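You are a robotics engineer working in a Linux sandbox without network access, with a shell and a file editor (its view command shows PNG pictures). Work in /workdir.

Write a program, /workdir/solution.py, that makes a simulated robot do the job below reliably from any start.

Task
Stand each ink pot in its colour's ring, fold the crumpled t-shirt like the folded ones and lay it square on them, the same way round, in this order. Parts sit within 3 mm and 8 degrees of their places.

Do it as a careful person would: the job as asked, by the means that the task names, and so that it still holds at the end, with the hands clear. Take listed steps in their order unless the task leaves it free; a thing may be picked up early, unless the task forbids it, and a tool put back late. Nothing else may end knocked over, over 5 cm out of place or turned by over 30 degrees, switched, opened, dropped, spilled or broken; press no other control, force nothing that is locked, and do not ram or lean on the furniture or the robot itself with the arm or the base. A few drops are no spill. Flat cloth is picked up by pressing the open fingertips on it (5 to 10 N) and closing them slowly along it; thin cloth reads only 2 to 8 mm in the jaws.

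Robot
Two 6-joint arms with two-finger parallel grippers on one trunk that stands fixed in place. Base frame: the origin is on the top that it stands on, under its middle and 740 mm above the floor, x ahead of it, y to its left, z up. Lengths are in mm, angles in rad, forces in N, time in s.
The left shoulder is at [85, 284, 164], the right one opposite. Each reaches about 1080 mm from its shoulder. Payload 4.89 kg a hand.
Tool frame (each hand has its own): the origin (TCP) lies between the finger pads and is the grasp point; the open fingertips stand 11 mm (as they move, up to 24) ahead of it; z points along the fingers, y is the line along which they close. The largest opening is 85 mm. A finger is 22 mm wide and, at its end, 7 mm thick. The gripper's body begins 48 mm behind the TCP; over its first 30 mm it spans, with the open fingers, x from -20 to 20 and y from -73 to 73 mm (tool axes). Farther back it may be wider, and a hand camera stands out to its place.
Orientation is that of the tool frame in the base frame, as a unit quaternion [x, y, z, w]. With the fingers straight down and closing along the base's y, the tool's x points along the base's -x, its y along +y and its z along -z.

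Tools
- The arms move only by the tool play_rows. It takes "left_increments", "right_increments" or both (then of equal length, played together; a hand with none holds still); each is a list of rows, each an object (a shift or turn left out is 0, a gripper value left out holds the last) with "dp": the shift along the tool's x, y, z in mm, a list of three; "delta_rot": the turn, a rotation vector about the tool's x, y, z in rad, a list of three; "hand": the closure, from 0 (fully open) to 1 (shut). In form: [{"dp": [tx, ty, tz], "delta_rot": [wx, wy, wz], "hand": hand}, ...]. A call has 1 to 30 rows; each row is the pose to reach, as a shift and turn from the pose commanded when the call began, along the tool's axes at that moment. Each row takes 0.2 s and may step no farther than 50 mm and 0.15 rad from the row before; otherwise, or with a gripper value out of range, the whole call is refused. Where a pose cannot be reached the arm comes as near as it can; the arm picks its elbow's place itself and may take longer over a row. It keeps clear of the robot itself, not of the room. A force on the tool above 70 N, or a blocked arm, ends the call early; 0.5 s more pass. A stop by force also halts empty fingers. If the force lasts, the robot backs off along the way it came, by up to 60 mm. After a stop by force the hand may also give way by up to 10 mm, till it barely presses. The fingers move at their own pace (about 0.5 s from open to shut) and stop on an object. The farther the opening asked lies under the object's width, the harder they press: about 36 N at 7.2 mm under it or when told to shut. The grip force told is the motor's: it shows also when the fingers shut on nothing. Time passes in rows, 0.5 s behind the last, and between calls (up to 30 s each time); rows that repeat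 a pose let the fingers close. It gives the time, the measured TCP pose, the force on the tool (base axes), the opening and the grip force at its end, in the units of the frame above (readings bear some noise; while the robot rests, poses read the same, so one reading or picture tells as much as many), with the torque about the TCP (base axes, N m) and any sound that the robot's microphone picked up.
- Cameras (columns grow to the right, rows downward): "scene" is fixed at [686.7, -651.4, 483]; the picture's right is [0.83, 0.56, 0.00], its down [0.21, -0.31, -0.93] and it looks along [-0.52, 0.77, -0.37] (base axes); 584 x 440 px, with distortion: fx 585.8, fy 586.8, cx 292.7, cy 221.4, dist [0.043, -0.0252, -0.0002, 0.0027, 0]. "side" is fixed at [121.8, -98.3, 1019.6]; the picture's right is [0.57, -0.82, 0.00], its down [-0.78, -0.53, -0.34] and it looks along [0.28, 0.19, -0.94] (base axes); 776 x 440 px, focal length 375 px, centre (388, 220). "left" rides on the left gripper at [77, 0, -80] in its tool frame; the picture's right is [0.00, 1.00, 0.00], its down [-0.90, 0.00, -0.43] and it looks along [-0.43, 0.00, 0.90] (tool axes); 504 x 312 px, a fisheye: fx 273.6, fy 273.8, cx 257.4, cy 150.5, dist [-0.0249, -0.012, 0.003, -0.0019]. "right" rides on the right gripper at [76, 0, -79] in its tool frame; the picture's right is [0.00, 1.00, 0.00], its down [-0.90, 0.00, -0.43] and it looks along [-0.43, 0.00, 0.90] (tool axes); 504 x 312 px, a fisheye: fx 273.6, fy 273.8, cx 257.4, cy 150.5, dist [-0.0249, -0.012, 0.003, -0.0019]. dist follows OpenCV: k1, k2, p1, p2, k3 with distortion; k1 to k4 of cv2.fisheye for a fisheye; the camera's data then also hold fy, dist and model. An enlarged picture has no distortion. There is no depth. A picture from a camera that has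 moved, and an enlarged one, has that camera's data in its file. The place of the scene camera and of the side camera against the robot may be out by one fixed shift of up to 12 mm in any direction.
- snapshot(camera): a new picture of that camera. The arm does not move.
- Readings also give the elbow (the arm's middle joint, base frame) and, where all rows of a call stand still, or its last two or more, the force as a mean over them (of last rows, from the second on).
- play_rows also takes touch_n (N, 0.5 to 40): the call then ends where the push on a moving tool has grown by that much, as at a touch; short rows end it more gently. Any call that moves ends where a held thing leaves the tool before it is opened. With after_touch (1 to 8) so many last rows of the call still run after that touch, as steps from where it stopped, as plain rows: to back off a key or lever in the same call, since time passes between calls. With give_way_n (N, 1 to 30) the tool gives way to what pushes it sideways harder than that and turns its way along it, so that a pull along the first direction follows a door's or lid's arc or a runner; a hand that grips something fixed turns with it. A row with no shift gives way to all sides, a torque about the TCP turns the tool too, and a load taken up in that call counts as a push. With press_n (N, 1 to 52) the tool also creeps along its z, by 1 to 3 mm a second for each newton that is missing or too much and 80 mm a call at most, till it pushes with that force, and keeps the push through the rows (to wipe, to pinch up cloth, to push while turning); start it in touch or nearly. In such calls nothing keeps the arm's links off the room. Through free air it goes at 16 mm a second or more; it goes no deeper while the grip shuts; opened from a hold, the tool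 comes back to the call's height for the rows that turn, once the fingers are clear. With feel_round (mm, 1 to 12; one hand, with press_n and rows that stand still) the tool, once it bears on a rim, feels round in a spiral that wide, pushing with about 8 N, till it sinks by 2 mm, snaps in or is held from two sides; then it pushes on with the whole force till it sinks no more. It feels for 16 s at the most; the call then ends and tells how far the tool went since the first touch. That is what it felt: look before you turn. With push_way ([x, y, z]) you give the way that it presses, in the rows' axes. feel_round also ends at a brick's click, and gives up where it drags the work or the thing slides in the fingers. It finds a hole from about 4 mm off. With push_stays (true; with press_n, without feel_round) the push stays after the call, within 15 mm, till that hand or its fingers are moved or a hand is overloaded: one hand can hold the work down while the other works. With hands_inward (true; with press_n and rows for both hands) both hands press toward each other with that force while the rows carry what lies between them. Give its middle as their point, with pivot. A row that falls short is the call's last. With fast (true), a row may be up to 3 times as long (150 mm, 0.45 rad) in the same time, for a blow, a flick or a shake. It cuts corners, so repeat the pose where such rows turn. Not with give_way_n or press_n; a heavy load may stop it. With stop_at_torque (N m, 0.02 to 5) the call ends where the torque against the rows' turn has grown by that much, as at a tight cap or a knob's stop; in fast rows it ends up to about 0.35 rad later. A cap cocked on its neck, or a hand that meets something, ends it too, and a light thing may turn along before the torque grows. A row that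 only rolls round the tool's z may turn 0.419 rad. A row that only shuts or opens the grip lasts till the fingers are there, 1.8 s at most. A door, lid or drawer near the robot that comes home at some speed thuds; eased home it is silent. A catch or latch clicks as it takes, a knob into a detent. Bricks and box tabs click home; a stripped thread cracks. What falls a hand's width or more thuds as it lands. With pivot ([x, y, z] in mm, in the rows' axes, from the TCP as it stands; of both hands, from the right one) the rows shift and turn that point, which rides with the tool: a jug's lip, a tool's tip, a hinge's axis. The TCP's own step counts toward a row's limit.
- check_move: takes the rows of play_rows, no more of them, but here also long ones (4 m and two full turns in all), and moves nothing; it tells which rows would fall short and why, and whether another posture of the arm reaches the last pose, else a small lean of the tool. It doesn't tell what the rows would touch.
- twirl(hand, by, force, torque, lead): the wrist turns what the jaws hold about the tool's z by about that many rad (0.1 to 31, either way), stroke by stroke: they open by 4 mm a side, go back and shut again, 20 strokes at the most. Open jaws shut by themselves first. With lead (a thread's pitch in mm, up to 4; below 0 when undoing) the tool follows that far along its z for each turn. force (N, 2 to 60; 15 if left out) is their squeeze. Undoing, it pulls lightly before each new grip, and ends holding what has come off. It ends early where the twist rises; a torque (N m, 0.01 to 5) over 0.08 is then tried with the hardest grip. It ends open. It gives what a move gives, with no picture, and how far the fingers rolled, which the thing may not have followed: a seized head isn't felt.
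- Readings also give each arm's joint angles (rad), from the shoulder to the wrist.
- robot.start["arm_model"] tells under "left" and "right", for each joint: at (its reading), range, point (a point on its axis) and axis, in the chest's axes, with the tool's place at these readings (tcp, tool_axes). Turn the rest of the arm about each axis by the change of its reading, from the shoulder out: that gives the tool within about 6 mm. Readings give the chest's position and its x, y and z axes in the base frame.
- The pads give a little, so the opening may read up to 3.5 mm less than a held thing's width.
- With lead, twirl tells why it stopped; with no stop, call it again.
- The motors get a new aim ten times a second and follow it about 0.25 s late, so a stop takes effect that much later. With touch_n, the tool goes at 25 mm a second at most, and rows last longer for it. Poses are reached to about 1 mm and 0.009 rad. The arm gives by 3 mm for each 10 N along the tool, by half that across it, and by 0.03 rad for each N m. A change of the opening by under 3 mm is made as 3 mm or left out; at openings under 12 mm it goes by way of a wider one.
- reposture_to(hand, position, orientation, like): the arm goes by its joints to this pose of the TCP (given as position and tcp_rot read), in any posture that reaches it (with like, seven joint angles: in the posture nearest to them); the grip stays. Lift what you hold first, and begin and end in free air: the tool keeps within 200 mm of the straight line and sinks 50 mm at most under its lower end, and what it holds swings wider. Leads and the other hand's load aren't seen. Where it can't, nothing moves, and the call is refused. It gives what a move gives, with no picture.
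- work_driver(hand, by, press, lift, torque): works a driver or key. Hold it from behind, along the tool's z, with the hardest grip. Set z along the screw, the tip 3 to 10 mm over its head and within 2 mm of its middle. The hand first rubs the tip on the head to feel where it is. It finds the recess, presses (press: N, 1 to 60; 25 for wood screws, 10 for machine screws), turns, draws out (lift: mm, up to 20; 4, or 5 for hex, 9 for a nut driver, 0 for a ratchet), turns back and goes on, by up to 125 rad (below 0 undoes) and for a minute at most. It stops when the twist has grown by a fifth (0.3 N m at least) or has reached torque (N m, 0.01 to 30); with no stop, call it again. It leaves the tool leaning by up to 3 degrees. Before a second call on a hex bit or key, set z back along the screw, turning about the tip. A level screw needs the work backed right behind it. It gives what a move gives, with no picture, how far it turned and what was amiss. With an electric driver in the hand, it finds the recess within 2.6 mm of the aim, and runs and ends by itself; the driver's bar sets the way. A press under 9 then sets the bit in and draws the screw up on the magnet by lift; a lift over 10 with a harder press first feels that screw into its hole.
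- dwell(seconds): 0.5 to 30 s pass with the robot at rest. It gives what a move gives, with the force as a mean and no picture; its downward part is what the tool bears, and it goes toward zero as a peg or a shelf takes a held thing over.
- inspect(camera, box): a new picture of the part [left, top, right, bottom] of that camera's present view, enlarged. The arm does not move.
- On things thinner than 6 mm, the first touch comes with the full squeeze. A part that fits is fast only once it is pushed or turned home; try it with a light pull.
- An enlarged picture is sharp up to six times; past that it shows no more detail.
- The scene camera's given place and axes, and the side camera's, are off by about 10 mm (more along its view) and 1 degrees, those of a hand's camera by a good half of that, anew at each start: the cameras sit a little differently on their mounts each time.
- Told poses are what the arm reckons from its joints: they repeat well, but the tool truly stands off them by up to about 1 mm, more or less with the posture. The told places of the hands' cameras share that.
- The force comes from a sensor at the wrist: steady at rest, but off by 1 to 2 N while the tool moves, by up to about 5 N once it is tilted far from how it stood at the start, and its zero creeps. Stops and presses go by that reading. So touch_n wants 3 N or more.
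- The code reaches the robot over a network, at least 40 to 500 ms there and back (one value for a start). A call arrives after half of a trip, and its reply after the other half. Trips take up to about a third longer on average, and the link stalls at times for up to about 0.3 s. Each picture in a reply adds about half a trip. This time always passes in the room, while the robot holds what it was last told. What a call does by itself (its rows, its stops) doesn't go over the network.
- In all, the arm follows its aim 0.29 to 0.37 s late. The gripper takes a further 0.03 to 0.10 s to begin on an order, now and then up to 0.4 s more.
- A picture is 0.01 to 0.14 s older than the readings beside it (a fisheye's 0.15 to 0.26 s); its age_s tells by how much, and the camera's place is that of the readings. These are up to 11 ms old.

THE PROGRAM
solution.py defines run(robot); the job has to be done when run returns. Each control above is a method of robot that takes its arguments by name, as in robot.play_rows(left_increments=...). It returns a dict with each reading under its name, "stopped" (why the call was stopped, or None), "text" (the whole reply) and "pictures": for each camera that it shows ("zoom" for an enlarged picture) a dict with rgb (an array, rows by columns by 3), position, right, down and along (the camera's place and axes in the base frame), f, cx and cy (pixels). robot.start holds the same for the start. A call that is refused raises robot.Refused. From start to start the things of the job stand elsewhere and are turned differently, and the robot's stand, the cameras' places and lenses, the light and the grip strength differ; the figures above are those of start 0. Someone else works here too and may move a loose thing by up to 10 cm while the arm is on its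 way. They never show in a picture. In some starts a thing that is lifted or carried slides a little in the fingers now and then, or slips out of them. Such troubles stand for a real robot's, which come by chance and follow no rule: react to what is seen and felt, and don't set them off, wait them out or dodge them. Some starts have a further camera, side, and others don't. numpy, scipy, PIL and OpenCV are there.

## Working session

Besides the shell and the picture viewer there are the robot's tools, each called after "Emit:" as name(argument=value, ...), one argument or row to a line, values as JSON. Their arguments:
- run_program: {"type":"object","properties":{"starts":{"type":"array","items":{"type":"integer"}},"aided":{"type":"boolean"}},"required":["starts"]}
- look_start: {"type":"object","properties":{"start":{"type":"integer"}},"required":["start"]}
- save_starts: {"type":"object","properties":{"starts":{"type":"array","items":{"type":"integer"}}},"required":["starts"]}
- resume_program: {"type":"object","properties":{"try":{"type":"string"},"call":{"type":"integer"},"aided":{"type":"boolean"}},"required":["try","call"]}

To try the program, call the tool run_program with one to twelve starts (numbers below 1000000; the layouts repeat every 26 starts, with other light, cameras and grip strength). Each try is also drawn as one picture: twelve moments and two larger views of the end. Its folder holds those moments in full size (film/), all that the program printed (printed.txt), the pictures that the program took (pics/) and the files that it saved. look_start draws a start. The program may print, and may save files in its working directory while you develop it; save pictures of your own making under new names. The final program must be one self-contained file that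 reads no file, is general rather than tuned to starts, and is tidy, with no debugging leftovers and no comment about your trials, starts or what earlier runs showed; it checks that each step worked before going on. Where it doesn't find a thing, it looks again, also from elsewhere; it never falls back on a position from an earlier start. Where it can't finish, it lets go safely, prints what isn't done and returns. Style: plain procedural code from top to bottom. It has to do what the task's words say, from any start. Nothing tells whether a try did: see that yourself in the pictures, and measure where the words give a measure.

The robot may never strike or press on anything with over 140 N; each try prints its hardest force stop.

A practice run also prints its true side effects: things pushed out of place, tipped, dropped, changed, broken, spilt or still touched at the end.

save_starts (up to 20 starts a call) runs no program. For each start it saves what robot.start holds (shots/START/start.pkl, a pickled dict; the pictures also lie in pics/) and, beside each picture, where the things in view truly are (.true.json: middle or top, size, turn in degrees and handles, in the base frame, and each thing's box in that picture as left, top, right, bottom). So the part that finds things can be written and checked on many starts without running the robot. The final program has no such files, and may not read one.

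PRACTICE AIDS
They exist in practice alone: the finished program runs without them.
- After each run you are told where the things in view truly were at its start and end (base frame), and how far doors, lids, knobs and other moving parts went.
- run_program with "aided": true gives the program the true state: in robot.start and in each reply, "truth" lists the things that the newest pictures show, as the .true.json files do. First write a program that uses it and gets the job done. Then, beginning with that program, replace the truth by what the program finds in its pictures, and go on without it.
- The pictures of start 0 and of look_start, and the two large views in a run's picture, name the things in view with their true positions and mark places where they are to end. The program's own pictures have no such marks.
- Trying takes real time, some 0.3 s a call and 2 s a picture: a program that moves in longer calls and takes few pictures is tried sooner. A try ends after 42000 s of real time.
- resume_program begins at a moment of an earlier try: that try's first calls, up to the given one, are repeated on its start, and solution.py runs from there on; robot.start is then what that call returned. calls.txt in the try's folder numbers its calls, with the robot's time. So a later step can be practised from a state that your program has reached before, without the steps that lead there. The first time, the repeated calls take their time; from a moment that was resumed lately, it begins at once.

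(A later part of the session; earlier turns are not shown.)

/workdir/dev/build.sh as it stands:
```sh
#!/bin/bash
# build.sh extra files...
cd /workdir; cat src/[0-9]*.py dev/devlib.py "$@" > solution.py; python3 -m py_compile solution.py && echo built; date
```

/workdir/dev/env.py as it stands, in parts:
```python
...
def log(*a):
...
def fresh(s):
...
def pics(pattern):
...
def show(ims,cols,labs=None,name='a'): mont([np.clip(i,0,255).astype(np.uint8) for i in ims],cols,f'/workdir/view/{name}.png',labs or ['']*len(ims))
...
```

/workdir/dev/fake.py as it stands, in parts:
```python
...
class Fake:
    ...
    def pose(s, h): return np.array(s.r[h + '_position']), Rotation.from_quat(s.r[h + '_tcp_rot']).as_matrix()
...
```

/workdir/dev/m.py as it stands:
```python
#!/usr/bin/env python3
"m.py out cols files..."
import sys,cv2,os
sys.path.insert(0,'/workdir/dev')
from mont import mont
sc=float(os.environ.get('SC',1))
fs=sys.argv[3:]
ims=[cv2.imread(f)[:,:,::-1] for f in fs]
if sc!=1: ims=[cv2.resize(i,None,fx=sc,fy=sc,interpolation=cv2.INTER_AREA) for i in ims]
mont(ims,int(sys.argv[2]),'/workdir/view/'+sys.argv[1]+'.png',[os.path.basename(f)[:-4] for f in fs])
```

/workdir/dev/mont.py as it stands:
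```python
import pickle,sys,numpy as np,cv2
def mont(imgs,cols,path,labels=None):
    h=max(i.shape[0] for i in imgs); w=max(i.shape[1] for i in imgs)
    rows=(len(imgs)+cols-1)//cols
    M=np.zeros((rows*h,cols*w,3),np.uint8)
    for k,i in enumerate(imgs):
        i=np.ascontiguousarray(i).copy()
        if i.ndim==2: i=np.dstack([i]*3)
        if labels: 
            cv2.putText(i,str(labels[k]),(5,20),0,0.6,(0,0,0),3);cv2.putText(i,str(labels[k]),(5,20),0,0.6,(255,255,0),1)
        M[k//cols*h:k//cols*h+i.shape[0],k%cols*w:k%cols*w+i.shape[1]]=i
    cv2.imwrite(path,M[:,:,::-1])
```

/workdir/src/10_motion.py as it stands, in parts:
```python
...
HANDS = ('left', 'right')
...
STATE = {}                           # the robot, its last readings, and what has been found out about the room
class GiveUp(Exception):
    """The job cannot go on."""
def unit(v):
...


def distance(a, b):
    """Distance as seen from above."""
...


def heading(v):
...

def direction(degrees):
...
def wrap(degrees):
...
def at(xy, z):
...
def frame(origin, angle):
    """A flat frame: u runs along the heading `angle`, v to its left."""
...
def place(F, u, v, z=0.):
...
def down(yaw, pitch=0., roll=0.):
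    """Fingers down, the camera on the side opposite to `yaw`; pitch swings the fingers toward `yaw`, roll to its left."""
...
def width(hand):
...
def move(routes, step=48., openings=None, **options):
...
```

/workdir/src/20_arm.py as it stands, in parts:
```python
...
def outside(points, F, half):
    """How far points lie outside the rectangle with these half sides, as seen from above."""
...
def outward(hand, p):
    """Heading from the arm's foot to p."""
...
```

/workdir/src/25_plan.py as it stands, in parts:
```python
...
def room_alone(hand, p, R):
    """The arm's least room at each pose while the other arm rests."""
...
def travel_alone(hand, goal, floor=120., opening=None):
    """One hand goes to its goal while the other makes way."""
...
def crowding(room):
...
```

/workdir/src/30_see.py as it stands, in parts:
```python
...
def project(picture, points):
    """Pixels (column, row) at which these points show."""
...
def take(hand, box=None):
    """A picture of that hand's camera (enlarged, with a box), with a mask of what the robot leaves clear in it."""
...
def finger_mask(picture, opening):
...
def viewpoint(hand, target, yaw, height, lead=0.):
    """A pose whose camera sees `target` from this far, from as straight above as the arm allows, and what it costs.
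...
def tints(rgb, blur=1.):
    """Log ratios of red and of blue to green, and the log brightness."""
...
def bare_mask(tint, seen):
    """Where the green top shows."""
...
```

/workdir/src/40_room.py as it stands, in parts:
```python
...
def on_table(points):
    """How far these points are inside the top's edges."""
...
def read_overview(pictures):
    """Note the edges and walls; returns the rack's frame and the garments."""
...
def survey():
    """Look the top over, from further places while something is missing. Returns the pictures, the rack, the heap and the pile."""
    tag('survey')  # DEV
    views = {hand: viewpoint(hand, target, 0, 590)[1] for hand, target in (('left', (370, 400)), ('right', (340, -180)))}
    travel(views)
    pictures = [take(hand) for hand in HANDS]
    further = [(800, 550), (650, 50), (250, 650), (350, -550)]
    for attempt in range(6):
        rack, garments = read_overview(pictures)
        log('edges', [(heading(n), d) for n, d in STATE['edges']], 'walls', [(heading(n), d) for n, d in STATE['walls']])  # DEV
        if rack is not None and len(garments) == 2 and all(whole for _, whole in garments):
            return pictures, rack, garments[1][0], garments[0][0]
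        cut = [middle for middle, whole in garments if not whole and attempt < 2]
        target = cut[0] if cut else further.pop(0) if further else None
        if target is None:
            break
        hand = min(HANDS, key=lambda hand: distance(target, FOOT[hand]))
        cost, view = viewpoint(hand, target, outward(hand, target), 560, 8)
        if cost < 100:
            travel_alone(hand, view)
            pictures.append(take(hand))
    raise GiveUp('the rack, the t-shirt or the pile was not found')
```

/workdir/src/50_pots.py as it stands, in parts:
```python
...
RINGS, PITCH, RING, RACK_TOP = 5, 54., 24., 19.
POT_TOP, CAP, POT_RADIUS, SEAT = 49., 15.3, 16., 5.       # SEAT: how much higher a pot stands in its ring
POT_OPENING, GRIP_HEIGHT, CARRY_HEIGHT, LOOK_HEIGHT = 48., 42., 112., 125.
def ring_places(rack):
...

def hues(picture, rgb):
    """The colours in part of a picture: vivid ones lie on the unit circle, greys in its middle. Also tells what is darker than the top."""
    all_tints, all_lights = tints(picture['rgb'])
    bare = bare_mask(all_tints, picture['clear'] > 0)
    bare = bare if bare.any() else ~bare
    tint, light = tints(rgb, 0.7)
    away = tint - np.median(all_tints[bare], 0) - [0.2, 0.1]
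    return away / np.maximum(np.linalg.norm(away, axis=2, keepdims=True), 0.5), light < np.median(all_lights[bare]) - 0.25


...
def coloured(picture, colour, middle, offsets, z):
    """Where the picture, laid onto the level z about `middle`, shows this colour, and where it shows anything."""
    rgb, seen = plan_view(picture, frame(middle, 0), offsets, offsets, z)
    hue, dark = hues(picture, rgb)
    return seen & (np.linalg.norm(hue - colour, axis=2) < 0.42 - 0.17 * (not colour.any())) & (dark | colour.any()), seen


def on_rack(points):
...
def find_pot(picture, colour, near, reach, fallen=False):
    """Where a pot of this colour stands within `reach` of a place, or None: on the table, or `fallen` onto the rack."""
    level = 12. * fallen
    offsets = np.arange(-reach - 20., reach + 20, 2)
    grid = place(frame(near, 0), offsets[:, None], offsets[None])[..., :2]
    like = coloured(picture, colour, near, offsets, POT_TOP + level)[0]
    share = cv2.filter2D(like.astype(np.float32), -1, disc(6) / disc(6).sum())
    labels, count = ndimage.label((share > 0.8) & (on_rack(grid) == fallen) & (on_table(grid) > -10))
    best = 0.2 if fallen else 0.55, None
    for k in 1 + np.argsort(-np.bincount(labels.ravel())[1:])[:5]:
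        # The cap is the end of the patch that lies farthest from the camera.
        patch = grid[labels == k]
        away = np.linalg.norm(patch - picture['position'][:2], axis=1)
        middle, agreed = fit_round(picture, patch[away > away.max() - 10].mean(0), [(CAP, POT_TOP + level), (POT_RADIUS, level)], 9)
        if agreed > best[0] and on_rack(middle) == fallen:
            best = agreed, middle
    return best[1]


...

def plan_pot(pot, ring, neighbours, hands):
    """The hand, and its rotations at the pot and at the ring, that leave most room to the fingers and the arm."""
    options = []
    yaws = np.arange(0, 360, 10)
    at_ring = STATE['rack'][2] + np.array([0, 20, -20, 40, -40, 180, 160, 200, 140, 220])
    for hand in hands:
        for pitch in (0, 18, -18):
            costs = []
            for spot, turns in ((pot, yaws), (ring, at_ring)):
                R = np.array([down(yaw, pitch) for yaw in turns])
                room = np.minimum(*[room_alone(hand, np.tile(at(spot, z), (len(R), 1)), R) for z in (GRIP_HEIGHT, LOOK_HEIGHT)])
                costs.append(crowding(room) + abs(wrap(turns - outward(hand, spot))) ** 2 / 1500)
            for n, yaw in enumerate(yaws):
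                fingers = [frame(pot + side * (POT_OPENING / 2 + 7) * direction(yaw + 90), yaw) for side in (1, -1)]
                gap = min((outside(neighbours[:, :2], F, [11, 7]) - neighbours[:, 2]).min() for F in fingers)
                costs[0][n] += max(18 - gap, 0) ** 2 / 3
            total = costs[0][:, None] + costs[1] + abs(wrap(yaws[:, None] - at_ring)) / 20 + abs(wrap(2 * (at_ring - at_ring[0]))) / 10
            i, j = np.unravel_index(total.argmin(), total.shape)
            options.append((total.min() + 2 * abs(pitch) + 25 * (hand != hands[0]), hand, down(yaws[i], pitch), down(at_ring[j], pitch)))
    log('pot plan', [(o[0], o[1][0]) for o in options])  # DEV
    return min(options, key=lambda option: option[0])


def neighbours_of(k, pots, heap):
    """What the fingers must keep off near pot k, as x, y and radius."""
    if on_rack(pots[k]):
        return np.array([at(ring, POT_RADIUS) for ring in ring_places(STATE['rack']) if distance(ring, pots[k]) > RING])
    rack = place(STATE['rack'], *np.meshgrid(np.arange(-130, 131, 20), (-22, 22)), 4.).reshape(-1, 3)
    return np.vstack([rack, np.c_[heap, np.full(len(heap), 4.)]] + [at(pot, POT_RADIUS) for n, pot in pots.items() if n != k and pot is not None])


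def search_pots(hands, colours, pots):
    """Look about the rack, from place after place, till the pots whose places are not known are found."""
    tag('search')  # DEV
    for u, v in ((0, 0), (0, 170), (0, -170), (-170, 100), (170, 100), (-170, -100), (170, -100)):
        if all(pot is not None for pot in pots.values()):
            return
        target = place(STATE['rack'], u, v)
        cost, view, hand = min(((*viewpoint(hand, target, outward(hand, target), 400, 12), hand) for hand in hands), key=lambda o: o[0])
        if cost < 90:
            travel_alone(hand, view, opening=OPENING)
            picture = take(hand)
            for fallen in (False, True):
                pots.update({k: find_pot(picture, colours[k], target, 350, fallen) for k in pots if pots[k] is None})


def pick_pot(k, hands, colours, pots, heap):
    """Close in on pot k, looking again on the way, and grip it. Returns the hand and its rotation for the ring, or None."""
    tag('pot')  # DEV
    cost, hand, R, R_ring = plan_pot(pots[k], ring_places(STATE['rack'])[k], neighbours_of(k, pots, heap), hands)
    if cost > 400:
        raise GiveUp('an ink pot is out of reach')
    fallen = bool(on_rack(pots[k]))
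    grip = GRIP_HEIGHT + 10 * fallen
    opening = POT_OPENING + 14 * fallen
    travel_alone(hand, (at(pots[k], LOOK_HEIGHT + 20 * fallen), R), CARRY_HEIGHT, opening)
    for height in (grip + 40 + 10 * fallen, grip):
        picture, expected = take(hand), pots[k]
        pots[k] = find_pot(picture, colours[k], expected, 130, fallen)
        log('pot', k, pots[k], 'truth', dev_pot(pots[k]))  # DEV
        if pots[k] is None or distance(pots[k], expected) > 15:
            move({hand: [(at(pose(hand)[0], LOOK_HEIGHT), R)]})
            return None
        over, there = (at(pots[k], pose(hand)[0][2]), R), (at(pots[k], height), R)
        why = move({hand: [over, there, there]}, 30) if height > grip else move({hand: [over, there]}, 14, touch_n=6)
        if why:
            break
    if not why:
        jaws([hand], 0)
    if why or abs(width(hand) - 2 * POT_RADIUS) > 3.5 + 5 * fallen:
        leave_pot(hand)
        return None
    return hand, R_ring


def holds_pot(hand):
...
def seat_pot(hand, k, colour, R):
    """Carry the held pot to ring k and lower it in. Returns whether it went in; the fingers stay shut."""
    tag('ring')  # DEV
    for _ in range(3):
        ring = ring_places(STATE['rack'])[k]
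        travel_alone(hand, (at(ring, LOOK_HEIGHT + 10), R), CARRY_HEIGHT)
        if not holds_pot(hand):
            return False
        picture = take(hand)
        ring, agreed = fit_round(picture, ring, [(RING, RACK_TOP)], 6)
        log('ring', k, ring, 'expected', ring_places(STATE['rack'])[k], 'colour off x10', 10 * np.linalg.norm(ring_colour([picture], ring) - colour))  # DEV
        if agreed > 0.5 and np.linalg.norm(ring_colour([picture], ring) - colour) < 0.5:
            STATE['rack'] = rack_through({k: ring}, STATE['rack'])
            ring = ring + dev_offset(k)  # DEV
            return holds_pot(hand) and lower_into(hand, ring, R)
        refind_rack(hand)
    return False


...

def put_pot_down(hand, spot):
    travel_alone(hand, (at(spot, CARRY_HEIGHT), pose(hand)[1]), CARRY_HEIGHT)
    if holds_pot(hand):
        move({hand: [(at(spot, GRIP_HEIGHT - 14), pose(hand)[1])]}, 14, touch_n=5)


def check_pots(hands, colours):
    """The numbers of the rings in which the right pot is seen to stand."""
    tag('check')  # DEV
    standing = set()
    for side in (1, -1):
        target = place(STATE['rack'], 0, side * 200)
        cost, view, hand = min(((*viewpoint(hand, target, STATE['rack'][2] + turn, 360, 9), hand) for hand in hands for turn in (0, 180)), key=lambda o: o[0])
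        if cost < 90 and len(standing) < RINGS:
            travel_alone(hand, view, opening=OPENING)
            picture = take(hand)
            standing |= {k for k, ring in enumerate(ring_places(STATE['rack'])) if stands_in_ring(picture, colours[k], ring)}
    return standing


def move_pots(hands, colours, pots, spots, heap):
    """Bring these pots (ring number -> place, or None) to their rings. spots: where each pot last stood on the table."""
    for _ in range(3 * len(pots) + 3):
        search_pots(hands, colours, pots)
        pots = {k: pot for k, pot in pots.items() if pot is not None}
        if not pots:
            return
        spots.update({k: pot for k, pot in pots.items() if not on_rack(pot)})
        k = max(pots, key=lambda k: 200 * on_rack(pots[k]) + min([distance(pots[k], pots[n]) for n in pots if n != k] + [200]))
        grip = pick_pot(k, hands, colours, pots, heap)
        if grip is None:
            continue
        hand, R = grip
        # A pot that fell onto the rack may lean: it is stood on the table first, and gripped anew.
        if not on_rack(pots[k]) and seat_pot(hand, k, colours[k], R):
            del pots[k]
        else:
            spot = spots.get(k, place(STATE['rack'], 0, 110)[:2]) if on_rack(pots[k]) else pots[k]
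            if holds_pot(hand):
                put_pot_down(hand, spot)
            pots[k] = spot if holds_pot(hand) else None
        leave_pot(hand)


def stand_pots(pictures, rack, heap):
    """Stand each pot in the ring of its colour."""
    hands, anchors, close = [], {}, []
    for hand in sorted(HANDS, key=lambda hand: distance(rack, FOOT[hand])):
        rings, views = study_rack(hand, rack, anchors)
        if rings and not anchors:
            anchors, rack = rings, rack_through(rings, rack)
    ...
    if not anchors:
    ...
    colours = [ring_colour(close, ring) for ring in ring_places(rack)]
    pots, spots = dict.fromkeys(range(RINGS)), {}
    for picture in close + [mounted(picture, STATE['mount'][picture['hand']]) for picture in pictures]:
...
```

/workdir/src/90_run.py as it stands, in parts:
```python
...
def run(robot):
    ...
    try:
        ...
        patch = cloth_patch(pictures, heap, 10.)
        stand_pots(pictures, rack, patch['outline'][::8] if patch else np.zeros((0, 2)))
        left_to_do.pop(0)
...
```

View /workdir/view/a.png

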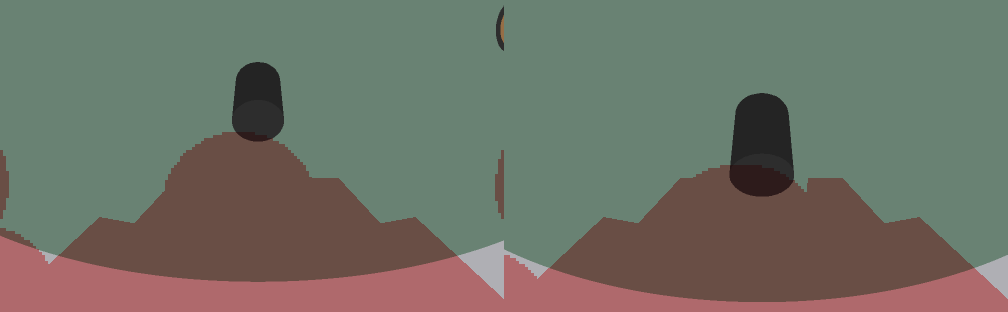

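```bash
cd /workdir && export OMP_NUM_THREADS=1; grep -l "leaves\|left the\|slip" runs/0[23]*/log.txt; ls runs/030_start6/my | grep png | tr '\n' ' '; cat > /tmp/t4.py <<'EOF'
exec(open('/workdir/dev/env.py').read())
ims=[];labs=[]
for p,r,T,f in pics('030_*/my/*_search.pkl')[::3]+pics('029_*/my/*_search.pkl')[::4]:
    ims.append(p['rgb']); labs.append(f[14:-4])
print(labs)
show([cv2.resize(i,None,fx=.8,fy=.8) for i in ims[:9]],3,labs[:9])
EOF
python3 /tmp/t4.py
```

```text
runs/030_start0/log.txt
runs/030_start6/log.txt
001_survey.png 002_survey.png 003_survey.png 004_rackr.png 005_rackr.png 006_rackr.png 007_rackl.png 008_rackl.png 009_rackl.png 010_pot.png 011_pot.png 012_ring.png 013_search.png 014_search.png 015_search.png 016_search.png 017_search.png 018_search.png 019_search.png 020_pot.png 021_pot.png 022_ring.png 023_pot.png 024_pot.png 025_ring.png 026_pot.png 027_pot.png 028_ring.png 029_pot.png 030_pot.png 031_ring.png 032_check.png 033_check.png 034_search.png 035_search.png 036_search.png 037_search.png 038_search.png 039_search.png 040_search.png 041_check.png 042_check.png 043_pile.png 044_heap.png 045_heap.png 046_hang.png 047_swung.png 048_swung.png ['030_start0/my/014_search', '030_start23/my/029_search', '030_start23/my/032_search', '030_start6/my/014_search', '030_start6/my/017_search', '030_start6/my/034_search', '030_start6/my/037_search', '030_start6/my/040_search']
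```

View /workdir/view/a.png

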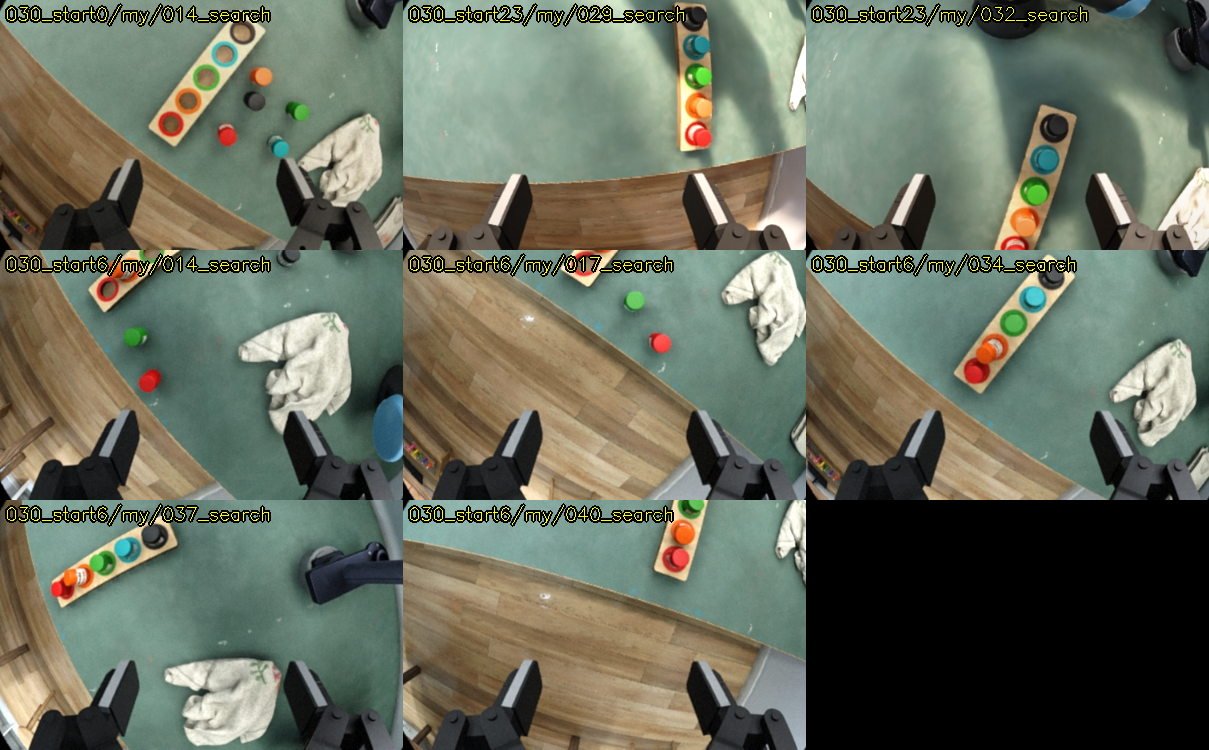

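```bash
cd /workdir && export OMP_NUM_THREADS=1; cat > /tmp/t4.py <<'EOF'
exec(open('/workdir/dev/env.py').read())
for pat in ('030_start0/my/013_search.pkl','030_start23/my/027_search.pkl','030_start23/my/032_search.pkl','030_start6/my/013_search.pkl','030_start6/my/034_search.pkl','030_start17/my/026_check.pkl','030_start17/my/00[45]*rack*.pkl','029_start*/my/004*rack*.pkl'):
  for p,r,T,f in pics(pat):
    n=int(f.split('start')[1].split('/')[0]); TT=fresh(n); rack=frame(place(TT,377,-175),TT[2])
    at_, al = tints(p['rgb']); bare=bare_mask(at_, p['clear']>0); ref=np.median(at_[bare],0)+[.2,.1]
    def val(P):
        px=project(p,np.array(P)).round().astype(int).reshape(-1,2); ok=(px[:,0]>0)&(px[:,0]<504)&(px[:,1]>0)&(px[:,1]<312)
        return None if not ok.any() else np.round(np.median(at_[px[ok,1],px[ok,0]],0)-ref,2).tolist()
    print(f[14:], 'wood', val(place(rack,[-81,-27,27,81],25,19)), 'inside', val(place(rack,[-108,-54,0,54,108],0,8)), {k.split()[0]:val(at(t['centre'],t['centre'][2]+24)) for k,t in T.items() if k.endswith('ink pot')})
EOF
python3 /tmp/t4.py
```

```text
030_start23/my/027_search.pkl wood [0.1, -0.25] inside [-0.02, -0.11] {'red': [1.33, -0.12], 'orange': [0.28, -0.59], 'green': [-0.82, -1.17], 'teal': [-1.18, 0.06], 'black': [-0.01, 0.01]}
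030_start23/my/032_search.pkl wood [0.07, -0.24] inside [-0.03, -0.15] {'red': None, 'orange': [0.41, -0.65], 'green': [-0.89, -1.33], 'teal': [-1.13, 0.05], 'black': [-0.03, 0.01]}
030_start6/my/013_search.pkl wood [0.14, -0.25] inside [0.19, -0.26] {'red': [1.69, -0.08], 'orange': [0.92, -1.33], 'green': [-0.95, -1.11], 'teal': [-1.14, 0.02], 'black': [-0.01, 0.01]}
030_start6/my/034_search.pkl wood [0.16, -0.27] inside [0.01, -0.07] {'red': [1.64, -0.04], 'orange': [0.97, -1.33], 'green': [-0.66, -0.77], 'teal': [-0.84, 0.01], 'black': [-0.02, -0.02]}
030_start17/my/004_rackr.pkl wood [-0.03, -0.21] inside [0.22, -0.36] {'red': [1.84, -0.11], 'orange': [0.6, -1.07], 'green': [-0.92, -1.15], 'teal': None, 'black': [0.01, 0.06]}
030_start17/my/005_rackr.pkl wood [0.04, -0.23] inside [0.23, -0.39] {'red': [1.96, -0.06], 'orange': [0.7, -1.29], 'green': None, 'teal': [-0.19, 0.03], 'black': [0.01, 0.08]}
029_start0/my/004_rackr.pkl wood [0.06, -0.21] inside [0.19, -0.31] {'red': [0.22, -0.1], 'orange': [0.03, -0.09], 'green': None, 'teal': [-1.6, 0.02], 'black': [-0.0, -0.03]}
029_start22/my/004_rackr.pkl wood [-0.13, -0.11] inside [0.17, -0.33] {'red': [0.01, -0.03], 'orange': None, 'green': [-1.19, -1.38], 'teal': [-1.65, 0.04], 'black': None}
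029_start3/my/004_rackr.pkl wood [0.15, -0.25] inside [0.23, -0.32] {'red': [2.22, -0.13], 'orange': None, 'green': [-0.92, -1.13], 'teal': [-1.99, 0.06], 'black': [0.03, 0.01]}
029_start4/my/004_rackr.pkl wood [-0.02, -0.17] inside [0.16, -0.32] {'red': None, 'orange': [-0.07, -0.11], 'green': None, 'teal': None, 'black': [0.09, -0.23]}
029_start8/my/004_rackr.pkl wood [0.0, -0.18] inside [0.22, -0.4] {'red': [1.75, -0.14], 'orange': [0.23, -0.24], 'green': [-1.05, -1.3], 'teal': [-1.99, 0.06], 'black': [0.03, -0.0]}
```

```bash
cd /workdir && export OMP_NUM_THREADS=1; python3 - <<'EOF'
p='src/50_pots.py'; s=open(p).read()
s=s.replace('''def hues(picture, rgb):
    """The colours in part of a picture: vivid ones lie on the unit circle, greys in its middle. Also tells what is darker than the top."""''','''def hues(picture, rgb, vivid=0.5):
    """The colours in part of a picture: those this vivid lie on the unit circle, greys in its middle. Also tells what is darker than the top."""''')
s=s.replace("keepdims=True), 0.5), light <","keepdims=True), vivid), light <")
s=s.replace("""    hue, dark = hues(picture, rgb)
""","""    hue, dark = hues(picture, rgb, 0.9 if z > POT_TOP else 0.5)           # on the rack, its wood must not pass for orange
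""")
s=s.replace('''def plan_pot(''','''def over_ring(ring, R):
    """The pose from which the camera sees the ring past the pot in the hand."""
    return at(ring, LOOK_HEIGHT + 10) + 60 * at(R[..., :2, 0].T, 0 * R[..., 0, 0].T).T * 0, R


def plan_pot(''')
a=s.index('def over_ring('); b=s.index('def neighbours_of(')
s=s[:a]+'''def over_ring(ring, R):
    """The pose from which the camera sees the ring past the pot in the hand."""
    return at(ring - 85 * max(-R[2, 0], 0) * unit(R[:2, 0]), LOOK_HEIGHT + 10), R


def plan_pot(pot, ring, neighbours, hands):
    """The cost, the hand, and its rotations at the pot and at the ring, that leave most room to the fingers and the arm."""
    options = []
    yaws = np.arange(0, 360, 10)
    at_ring = STATE['rack'][2] + np.array([0, 20, -20, 40, -40, 180, 160, 200, 140, 220])
    for hand in hands:
        for pitch in (0, 18, -18, -32, -45):
            costs = []
            for spot, turns in ((pot, yaws), (ring, at_ring)):
                R = np.array([down(yaw, pitch) for yaw in turns])
                stops = [[at(spot, z)] * len(R) for z in (GRIP_HEIGHT, LOOK_HEIGHT)] + [[over_ring(ring, r)[0] for r in R]] * (spot is ring)
                room = np.min([room_alone(hand, np.array(p), R) for p in stops], axis=0)
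                costs.append(crowding(room) + abs(wrap(turns - outward(hand, spot))) ** 2 / 1500)
            for n, yaw in enumerate(yaws):
                fingers = [frame(pot + side * (POT_OPENING / 2 + 7) * direction(yaw + 90), yaw) for side in (1, -1)]
                gap = min((outside(neighbours[:, :2], F, [11 + abs(pitch) / 3, 7]) - neighbours[:, 2]).min() for F in fingers)
                costs[0][n] += max(18 - gap, 0) ** 2 / 3
            total = costs[0][:, None] + costs[1] + abs(wrap(yaws[:, None] - at_ring)) / 20 + abs(wrap(2 * (at_ring - at_ring[0]))) / 10
            i, j = np.unravel_index(total.argmin(), total.shape)
            options.append((total.min() + 2 * abs(pitch) + 25 * (hand != hands[0]), hand, down(yaws[i], pitch), down(at_ring[j], pitch)))
    log('pot plan', [(o[0], o[1][0]) for o in options])  # DEV
    return min(options, key=lambda option: option[0])


'''+s[b:]
s=s.replace("travel_alone(hand, (at(ring, LOOK_HEIGHT + 10), R), CARRY_HEIGHT)","travel_alone(hand, over_ring(ring, R), CARRY_HEIGHT)")
s=s.replace("""        picture, expected = take(hand), pots[k]
""","""        picture, expected = take(hand), pots[k]
        picture['clear'] = finger_mask(picture, width(hand))           # this close, the pot is in front of the rest of the robot
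""")
s=s.replace("(on_rack(grid) == fallen) & (on_table(grid) > -10))","(on_rack(grid) == fallen) & (on_table(grid) > -10) & (np.linalg.norm(grid, axis=2) > 60))")
open(p,'w').write(s)

p='src/40_room.py'; s=open(p).read()
a=s.index("    further = [(800, 550)")
s=s[:a]+'''    further = [(800, 550), (650, 50), (250, 650), (350, -550)]
    for attempt in range(7):
        rack, garments = read_overview(pictures)
        log('edges', [(heading(n), d) for n, d in STATE['edges']], 'walls', [(heading(n), d) for n, d in STATE['walls']])  # DEV
        cut = [middle for middle, whole in garments if not whole and attempt < 3]
        if rack is not None and len(garments) == 2 and not cut:
            return pictures, rack, garments[1][0], garments[0][0]
        if not cut and not further:
            break
        target = cut[attempt % len(cut)] if cut else further.pop(0)
        cost, view, hand = min(((*viewpoint(hand, target, outward(hand, target), 560, 8), hand) for hand in HANDS), key=lambda o: o[0])
        if cost < 100:
            travel_alone(hand, view)
            pictures.append(take(hand))
    raise GiveUp('the rack, the t-shirt or the pile was not found')
'''
open(p,'w').write(s)
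EOF
python3 - <<'EOF'
exec(open('/workdir/dev/env.py').read())
for pitch in (18,0,-18,-32,-45): print(pitch, over_ring(np.zeros(2), down(0,pitch))[0], down(0,pitch)@[77,0,-80])
EOF
dev/build.sh && (timeout 560 python3 dev/fake.py 3 5 9 25 18 > /tmp/f1.txt 2>&1 & timeout 560 python3 dev/fake.py 23 24 13 6 10 20 > /tmp/f2.txt 2>&1; wait; cat /tmp/f1.txt /tmp/f2.txt)
```

```text
18 [ 26.3   0.  135. ] [-98.    0.   52.3]
0 [  0.   0. 135.] [-77.   0.  80.]
-18 [  0.   0. 135.] [-48.5   0.   99.9]
-32 [  0.   0. 135.] [-22.9   0.  108.6]
-45 [  0.   0. 135.] [  2.1   0.  111. ]
built
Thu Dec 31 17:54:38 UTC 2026
Stopped: 5 of the ink pots could not be stood in their rings. Not done: stand the ink pots in their rings; fold the t-shirt and lay it on the pile.
3 time 832.1 stage 0 cpu 276
Stopped: 5 of the ink pots could not be stood in their rings. Not done: stand the ink pots in their rings; fold the t-shirt and lay it on the pile.
5 time 863.6 stage 0 cpu 279
Stopped: the arms have no room to get where they have to. Not done: stand the ink pots in their rings; fold the t-shirt and lay it on the pile.
23 time 60.1 stage 0 cpu 14
Stopped: the arms have no room to get where they have to. Not done: stand the ink pots in their rings; fold the t-shirt and lay it on the pile.
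24 time 42.5 stage 0 cpu 12
Stopped: 5 of the ink pots could not be stood in their rings. Not done: stand the ink pots in their rings; fold the t-shirt and lay it on the pile.
13 time 516.3 stage 0 cpu 70
Done: the ink pots stand in their rings, and the t-shirt lies folded on the pile.
6 time 250.9 stage 6 cpu 49
Done: the ink pots stand in their rings, and the t-shirt lies folded on the pile.
10 time 249.1 stage 6 cpu 50
Done: the ink pots stand in their rings, and the t-shirt lies folded on the pile.
20 time 249.9 stage 6 cpu 53
```

```bash
cd /workdir && export OMP_NUM_THREADS=1; sed -i 's/85 \* max(-R\[2, 0\], 0)/85 * max(R[2, 0], 0)/' src/50_pots.py; grep -n "85 \* max" src/50_pots.py; for n in 23 24; do echo "=== $n"; grep -v "round\|pic my" /tmp/fake_start$n/log.txt | tail -14 | cut -c1-230; done
```

```text
130:    return at(ring - 85 * max(R[2, 0], 0) * unit(R[:2, 0]), LOOK_HEIGHT + 10), R
=== 23
   travel room 27.3
  #31 t=51.3 real=10 rows=14  l:[331, -174, 314] e=0 F=[0.0, 0.0, 0.0]  w=31.6 r:[428, -729, 260] e=0 F=[0.0, 0.0, 0.0]  w=85.0  
rack [1.0, [368.0, -284.0, 0.0]]
   travel room 28.6
  #33 t=54.8 real=12 rows=14  l:[485, -275, 135] e=0 F=[0.0, 0.0, 0.0]  w=31.6 r:[428, -729, 260] e=0 F=[0.0, 0.0, 0.0]  w=85.0  
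ring 4 [488.3, -273.8] expected [485.0, -275.1] colour off x10 0.0
   travel room 27.3
  #35 t=58.3 real=12 rows=14  l:[331, -174, 314] e=0 F=[0.0, 0.0, 0.0]  w=31.6 r:[428, -729, 260] e=0 F=[0.0, 0.0, 0.0]  w=85.0  
rack [1.0, [368.0, -284.0, 0.0]]
   travel room 1.7
      why left 7 {'trunk': [19, 6, [96.0, -189.0, 112.0]], 'wall0': [14, 6, [96.0, -189.0, 112.0]], 'wall2': [7, 6, [96.0, -189.0, 112.0]]}
GAVE UP the arms have no room to get where they have to
  #37 t=59.2 real=14 rows=1  l:[331, -174, 314] e=0 F=[0.0, 0.0, 0.0]  w=60.00000000000001 r:[428, -729, 260] e=0 F=[0.0, 0.0, 0.0]  w=60.00000000000001  
  #38 t=60.1 real=14 rows=1  l:[331, -174, 314] e=0 F=[0.0, 0.0, 0.0]  w=60.00000000000001 r:[428, -729, 260] e=0 F=[0.0, 0.0, 0.0]  w=60.00000000000001  
=== 24
   travel room 82.6
  #28 t=36.9 real=7 rows=6  l:[511, 584, 260] e=0 F=[0.0, 0.0, 0.0]  w=85.0 r:[422, -156, 312] e=0 F=[0.0, 0.0, 0.0]  w=31.6  
rack [1.0, [324.0, -228.0, 0.0]]
   travel room 82.6
  #30 t=38.8 real=9 rows=6  l:[511, 584, 260] e=0 F=[0.0, 0.0, 0.0]  w=85.0 r:[381, -225, 135] e=0 F=[0.0, 0.0, 0.0]  w=31.6  
ring 3 [386.1, -225.4] expected [381.0, -225.0] colour off x10 0.0
   travel room 82.6
  #32 t=40.7 real=10 rows=6  l:[511, 584, 260] e=0 F=[0.0, 0.0, 0.0]  w=85.0 r:[422, -156, 312] e=0 F=[0.0, 0.0, 0.0]  w=31.6  
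rack [1.0, [324.0, -228.0, 0.0]]
   travel room -10.5
      why right 9 {'wall0': [-4, 8, [95.0, -91.0, 112.0]]}
GAVE UP the arms have no room to get where they have to
  #34 t=41.6 real=12 rows=1  l:[511, 584, 260] e=0 F=[0.0, 0.0, 0.0]  w=60.00000000000001 r:[422, -156, 312] e=0 F=[0.0, 0.0, 0.0]  w=60.00000000000001  
  #35 t=42.5 real=12 rows=1  l:[511, 584, 260] e=0 F=[0.0, 0.0, 0.0]  w=60.00000000000001 r:[422, -156, 312] e=0 F=[0.0, 0.0, 0.0]  w=60.00000000000001  
```

```bash
cd /workdir && export OMP_NUM_THREADS=1; python3 - <<'EOF'
p='src/50_pots.py'; s=open(p).read()
a=s.index('def put_pot_down('); b=s.index('def check_pots(')
s=s[:a]+'''def put_pot_down(hand, neighbours):
    """Stand the held pot on a free spot beside the rack. Returns the spot."""
    p, R = pose(hand)
    spots = place(STATE['rack'], *np.meshgrid(np.arange(-200, 201, 25), (-150, -120, -90, 90, 120, 150)), CARRY_HEIGHT).reshape(-1, 3)
    gaps = (np.linalg.norm(spots[:, None, :2] - neighbours[:, :2], axis=2) - neighbours[:, 2]).min(1)
    room = np.min([room_alone(hand, spots, np.tile(R, (len(spots), 1, 1))), gaps - 30, on_table(spots) - 40], axis=0)
    spot = spots[np.argmin(crowding(room) + np.linalg.norm(spots - p, axis=1) / 10)]
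    travel_alone(hand, (spot, R), CARRY_HEIGHT)
    if holds_pot(hand):
        move({hand: [(at(spot, GRIP_HEIGHT - 14), R)]}, 14, touch_n=5)
    return spot[:2]


'''+s[b:]
s=s.replace('''def move_pots(hands, colours, pots, spots, heap):
    """Bring these pots (ring number -> place, or None) to their rings. spots: where each pot last stood on the table."""''','''def move_pots(hands, colours, pots, heap):
    """Bring these pots (ring number -> place, or None) to their rings."""''')
s=s.replace("""        spots.update({k: pot for k, pot in pots.items() if not on_rack(pot)})
""","")
s=s.replace("""            spot = spots.get(k, place(STATE['rack'], 0, 110)[:2]) if on_rack(pots[k]) else pots[k]
            if holds_pot(hand):
                put_pot_down(hand, spot)
            pots[k] = spot if holds_pot(hand) else None
""","""            spot = put_pot_down(hand, neighbours_of(k, pots, heap)) if holds_pot(hand) else None
            pots[k] = spot if holds_pot(hand) else None
""")
s=s.replace("pots, spots = dict.fromkeys(range(RINGS)), {}","pots = dict.fromkeys(range(RINGS))").replace("move_pots(hands, colours, pots, spots, heap)","move_pots(hands, colours, pots, heap)")
a=s.index('def neighbours_of('); b=s.index('def search_pots(')
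s=s[:a]+'''def neighbours_of(k, pots, heap):
    """What the fingers must keep off near pot k, as x, y and radius."""
    others = [at(pot, POT_RADIUS) for n, pot in pots.items() if n != k and pot is not None]
    if on_rack(pots[k]):
        rack = [at(ring, POT_RADIUS) for ring in ring_places(STATE['rack']) if distance(ring, pots[k]) > RING]
    else:
        rack = place(STATE['rack'], *np.meshgrid(np.arange(-130, 131, 20), (-22, 22)), 4.).reshape(-1, 3)
    return np.vstack([rack, np.c_[heap, np.full(len(heap), 4.)]] + others)


'''+s[b:]
open(p,'w').write(s)
p='src/90_run.py'; s=open(p).read()
s=s.replace("patch['outline'][::8] if patch","np.vstack([patch['outline'][::8], patch['points'][::150]]) if patch")
open(p,'w').write(s)
EOF
dev/build.sh && (timeout 560 python3 dev/fake.py 3 5 9 25 18 > /tmp/f1.txt 2>&1 & timeout 560 python3 dev/fake.py 23 24 13 17 7 8 19 > /tmp/f2.txt 2>&1; wait; cat /tmp/f1.txt /tmp/f2.txt); for n in 3 5 9 25 18 23 24 13 17 7 8 19; do echo $n $(grep "travel room" /tmp/fake_start$n/log.txt | awk '{print int($3)}' | sort -n | head -4); done
```

```text
built
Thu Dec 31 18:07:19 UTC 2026
Stopped: an ink pot is out of reach. Not done: stand the ink pots in their rings; fold the t-shirt and lay it on the pile.
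3 time 35.8 stage 0 cpu 6
Stopped: 3 of the ink pots could not be stood in their rings. Not done: stand the ink pots in their rings; fold the t-shirt and lay it on the pile.
5 time 428.2 stage 0 cpu 59
Stopped: the arms have no room to get where they have to. Not done: fold the t-shirt and lay it on the pile.
9 time 186.1 stage 3 cpu 88
Done: the ink pots stand in their rings, and the t-shirt lies folded on the pile.
25 time 242.9 stage 6 cpu 51
Done: the ink pots stand in their rings, and the t-shirt lies folded on the pile.
18 time 256.4 stage 6 cpu 57
Done: the ink pots stand in their rings, and the t-shirt lies folded on the pile.
23 time 245.7 stage 6 cpu 76
Done: the ink pots stand in their rings, and the t-shirt lies folded on the pile.
24 time 241.1 stage 6 cpu 47
Stopped: 5 of the ink pots could not be stood in their rings. Not done: stand the ink pots in their rings; fold the t-shirt and lay it on the pile.
13 time 516.3 stage 0 cpu 81
Done: the ink pots stand in their rings, and the t-shirt lies folded on the pile.
17 time 255.2 stage 6 cpu 55
Done: the ink pots stand in their rings, and the t-shirt lies folded on the pile.
7 time 249.5 stage 6 cpu 53
Done: the ink pots stand in their rings, and the t-shirt lies folded on the pile.
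8 time 249.7 stage 6 cpu 50
Done: the ink pots stand in their rings, and the t-shirt lies folded on the pile.
19 time 256.1 stage 6 cpu 52
3 31 32 37 43
5 25 25 25 25
9 -3 10 10 12
25 22 23 26 27
18 22 23 23 27
23 13 19 20 20
24 22 23 27 27
13 23 28 31 31
17 20 23 23 25
7 20 23 27 28
8 20 23 25 27
19 20 23 23 23
```

```bash
cd /workdir && for n in 3; do echo "=== $n"; grep -v "round\|pic my" /tmp/fake_start$n/log.txt | tail -6 | cut -c1-260; done; for n in 5 13; do echo == $n; grep "^pot\|^ring\|^colours" /tmp/fake_start$n/log.txt | head -14 | cut -c1-250; done; echo == 9;  grep -v "round\|pic my\|   frame" /tmp/fake_start9/log.txt | tail -12 | cut -c1-230
```

```text
=== 3
  #24 t=32.7 real=6 rows=11 {'touch_n': 6} r:[273, -325, 47] e=8 F=[0.0, 0.0, 0.0] [0.0, 0.0, 0.0] w=31.6 touch 
  #25 t=34.0 real=6 rows=3  r:[273, -325, 125] e=0 F=[0.0, 0.0, 0.0]  w=48.0  
pot plan [[21125.0, 'r'], [3642.8, 'r'], [3654.0, 'r'], [3156.5, 'r'], [630.1, 'r'], [1896.4, 'l'], [1785.3, 'l'], [1948.1, 'l'], [1559.8, 'l'], [1192.2, 'l']]
GAVE UP an ink pot is out of reach
  #26 t=34.9 real=6 rows=1  l:[540, 420, 260] e=0 F=[0.0, 0.0, 0.0]  w=60.00000000000001 r:[273, -325, 125] e=0 F=[0.0, 0.0, 0.0]  w=60.00000000000001  
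  #27 t=35.8 real=6 rows=1  l:[540, 420, 260] e=0 F=[0.0, 0.0, 0.0]  w=60.00000000000001 r:[273, -325, 125] e=0 F=[0.0, 0.0, 0.0]  w=60.00000000000001  
== 5
colours x10 [[0.0, 0.0], [-10.0, 0.5], [-5.9, -8.1], [5.5, -8.3], [10.0, -0.8]] pots {0: [133.2, -18.0], 1: [410.0, -101.9], 2: [374.0, -7.9], 3: [484.2, -25.7], 4: [252.0, -56.9]}
pot plan [[7969.1, 'r'], [1874.5, 'r'], [1620.8, 'r'], [81.8, 'r'], [94.9, 'r'], [742.9, 'l'], [339.5, 'l'], [472.4, 'l'], [274.1, 'l'], [192.0, 'l']]
pot 0 [133.0, -18.0] truth [-0.0, -0.0]
pot 0 [133.0, -18.0] truth [-0.0, -0.0]
ring 0 [219.0, -225.0] expected [219.0, -225.0] colour off x10 0.0
pot plan [[63.4, 'r'], [48.3, 'r'], [38.7, 'r'], [66.7, 'r'], [92.7, 'r'], [29.9, 'l'], [66.4, 'l'], [65.9, 'l'], [93.9, 'l'], [126.7, 'l']]
pot 4 [252.1, -57.0] truth [-0.1, 0.0]
pot 4 [252.1, -57.0] truth [-0.1, 0.0]
ring 4 [435.0, -225.0] expected [435.0, -225.0] colour off x10 0.0
pot plan [[1.9, 'r'], [55.8, 'r'], [37.9, 'r'], [65.9, 'r'], [91.9, 'r'], [29.1, 'l'], [69.8, 'l'], [65.1, 'l'], [93.1, 'l'], [119.1, 'l']]
pot 3 None truth None
pot plan [[1.9, 'r'], [55.8, 'r'], [37.9, 'r'], [65.9, 'r'], [91.9, 'r'], [29.1, 'l'], [69.8, 'l'], [65.1, 'l'], [93.1, 'l'], [119.1, 'l']]
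pot 3 None truth None
pot plan [[1.9, 'r'], [55.8, 'r'], [37.9, 'r'], [65.9, 'r'], [91.9, 'r'], [29.1, 'l'], [69.8, 'l'], [65.1, 'l'], [93.1, 'l'], [119.1, 'l']]
== 13
colours x10 [[0.0, 0.0], [-10.0, 0.5], [-5.9, -8.1], [5.5, -8.3], [10.0, -0.8]] pots {0: [284.0, 21.1], 1: [396.1, -71.9], 2: [238.9, -42.0], 3: [531.1, 28.1], 4: [142.8, -169.0]}
pot plan [[2.0, 'r'], [38.0, 'r'], [38.0, 'r'], [66.0, 'r'], [92.0, 'r'], [28.3, 'l'], [64.3, 'l'], [64.3, 'l'], [92.3, 'l'], [118.3, 'l']]
pot 3 None truth None
pot plan [[2.0, 'r'], [38.0, 'r'], [38.0, 'r'], [66.0, 'r'], [92.0, 'r'], [28.3, 'l'], [64.3, 'l'], [64.3, 'l'], [92.3, 'l'], [118.3, 'l']]
pot 3 None truth None
pot plan [[2.0, 'r'], [38.0, 'r'], [38.0, 'r'], [66.0, 'r'], [92.0, 'r'], [28.3, 'l'], [64.3, 'l'], [64.3, 'l'], [92.3, 'l'], [118.3, 'l']]
pot 3 None truth None
pot plan [[2.0, 'r'], [38.0, 'r'], [38.0, 'r'], [66.0, 'r'], [92.0, 'r'], [28.3, 'l'], [64.3, 'l'], [64.3, 'l'], [92.3, 'l'], [118.3, 'l']]
pot 3 None truth None
pot plan [[2.0, 'r'], [38.0, 'r'], [38.0, 'r'], [66.0, 'r'], [92.0, 'r'], [28.3, 'l'], [64.3, 'l'], [64.3, 'l'], [92.3, 'l'], [118.3, 'l']]
pot 3 None truth None
pot plan [[2.0, 'r'], [38.0, 'r'], [38.0, 'r'], [66.0, 'r'], [92.0, 'r'], [28.3, 'l'], [64.3, 'l'], [64.3, 'l'], [92.3, 'l'], [118.3, 'l']]
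pot 3 None truth None
pot plan [[2.0, 'r'], [38.0, 'r'], [38.0, 'r'], [66.0, 'r'], [92.0, 'r'], [28.3, 'l'], [64.3, 'l'], [64.3, 'l'], [92.3, 'l'], [118.3, 'l']]
== 9
   travel room 10.3
  #101 t=184.3 real=88 rows=24  l:[513, 270, 449] e=0 F=[0.0, 0.0, 0.0]  w=85.0 r:[428, -729, 260] e=0 F=[0.0, 0.0, 0.0]  w=34.0  
look left 3.6 [1065.4, 100.0]
 TRUTH {'centre': [471, 140, 21], 'top_z': 67.0, 'own_corners': [[492, 104, 2], [515, 108, 2], [537, 210, 1], [474, 4, 1]], 'lies_open': 0.3, 'neck': [434, 108, 1]}
frame [581.6, 59.9, -60.0] hem -428.8 tips [[-0.2, 51.2], [0.2, -54.9]] edges [[-146.2, 89.7], [-196.3, 89.9], [-157.4, 89.9], [-154.5, 90.1], [-152.3, 90.1]]
holds [[-409.3, 150.6], [-87.6, 193.1]]
plan 131.8 {'left': [[272, 335, 25, -31, 26], [324, 365, 39, -31, 26]], 'right': [[383, 46, 24, 0, 0], [506, 118, 38, 0, 0]]}
   travel room -3.3
      why left 39 {'wall2': [2, 34, [389.0, 412.0, 159.0]]}
GAVE UP the arms have no room to get where they have to
  #103 t=185.2 real=88 rows=1  l:[513, 270, 449] e=0 F=[0.0, 0.0, 0.0]  w=60.00000000000001 r:[428, -729, 260] e=0 F=[0.0, 0.0, 0.0]  w=60.00000000000001  
  #104 t=186.1 real=88 rows=1  l:[513, 270, 449] e=0 F=[0.0, 0.0, 0.0]  w=60.00000000000001 r:[428, -729, 260] e=0 F=[0.0, 0.0, 0.0]  w=60.00000000000001  
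```

```bash
cd /workdir && cat dev/hits.py | head -30; ls shots/9/pics shots/22/pics; SC=0.9 python3 dev/m.py a 2 shots/9/pics/000_scene.png shots/0/pics/000_scene.png shots/22/pics/000_scene.png shots/1/pics/000_scene.png
```

```text
exec(open('/workdir/dev/env.py').read())
import re
def load():
    D=[]  # (mover, boundary pose or None, free poses, still pose, width, reason)
    for f in sorted(glob.glob('/workdir/runs/031_*/hits.pkl')):
        for kind,still,S,w,path,nl,text in pickle.load(open(f,'rb')):
            m=re.search(r'\(row (\d+): ([^;]*); short by ([\d.]+)',text); mover=other_hand(still)
            if not m:
                if 'every row' in text: D.append((mover,None,path[nl:],S,w,'ok'))
                continue
            i=int(m[1])-1
            if i<=nl: continue
            D.append((mover,path[i],path[nl:max(i-1,nl+1)],S,w,m[2]))
    return D
if __name__=='__main__':
    D=load(); import collections; print(collections.Counter(d[5] for d in D))
    res=collections.defaultdict(list)
    for mover,B,free,S,w,why in D:
        if B is None or 'meet' not in why: continue
        a=arm_balls(mover,*B)[0][0]; b=arm_balls(other_hand(mover),*S)[0][0]
        def near(a,b):
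            G=np.linalg.norm(a[:,None,:3]-b[None,:,:3],axis=2)-a[:,None,3]-b[None,:,3]; i,j=np.unravel_index(G.argmin(),G.shape); return G.min(),int(i),int(j)
        if 'other' in why: g,i,j=near(a,b); res['arm',min(i,j),max(i,j)].append(int(g))
        else:
            idx=[0,1,2,6,7,8,9]; g,i,j=near(a[15:],a[idx]); t=near(a[2:],TRUNK_BALLS)
            res[('self',idx[j],i+15) if g<t[0] else ('trunk',t[2],t[1]+2)].append(int(min(g,t[0])))
    for k in sorted(res): print(k,sorted(res[k]))
shots/22/pics:
000_left.json
000_left.png
000_left.true.json
000_right.json
000_right.png
000_right.true.json
000_scene.json
000_scene.png
000_scene.true.json
000_side.json
000_side.png
000_side.true.json

shots/9/pics:
000_left.json
000_left.png
000_left.true.json
000_right.json
000_right.png
000_right.true.json
000_scene.json
000_scene.png
000_scene.true.json
000_side.json
000_side.png
000_side.true.json
```

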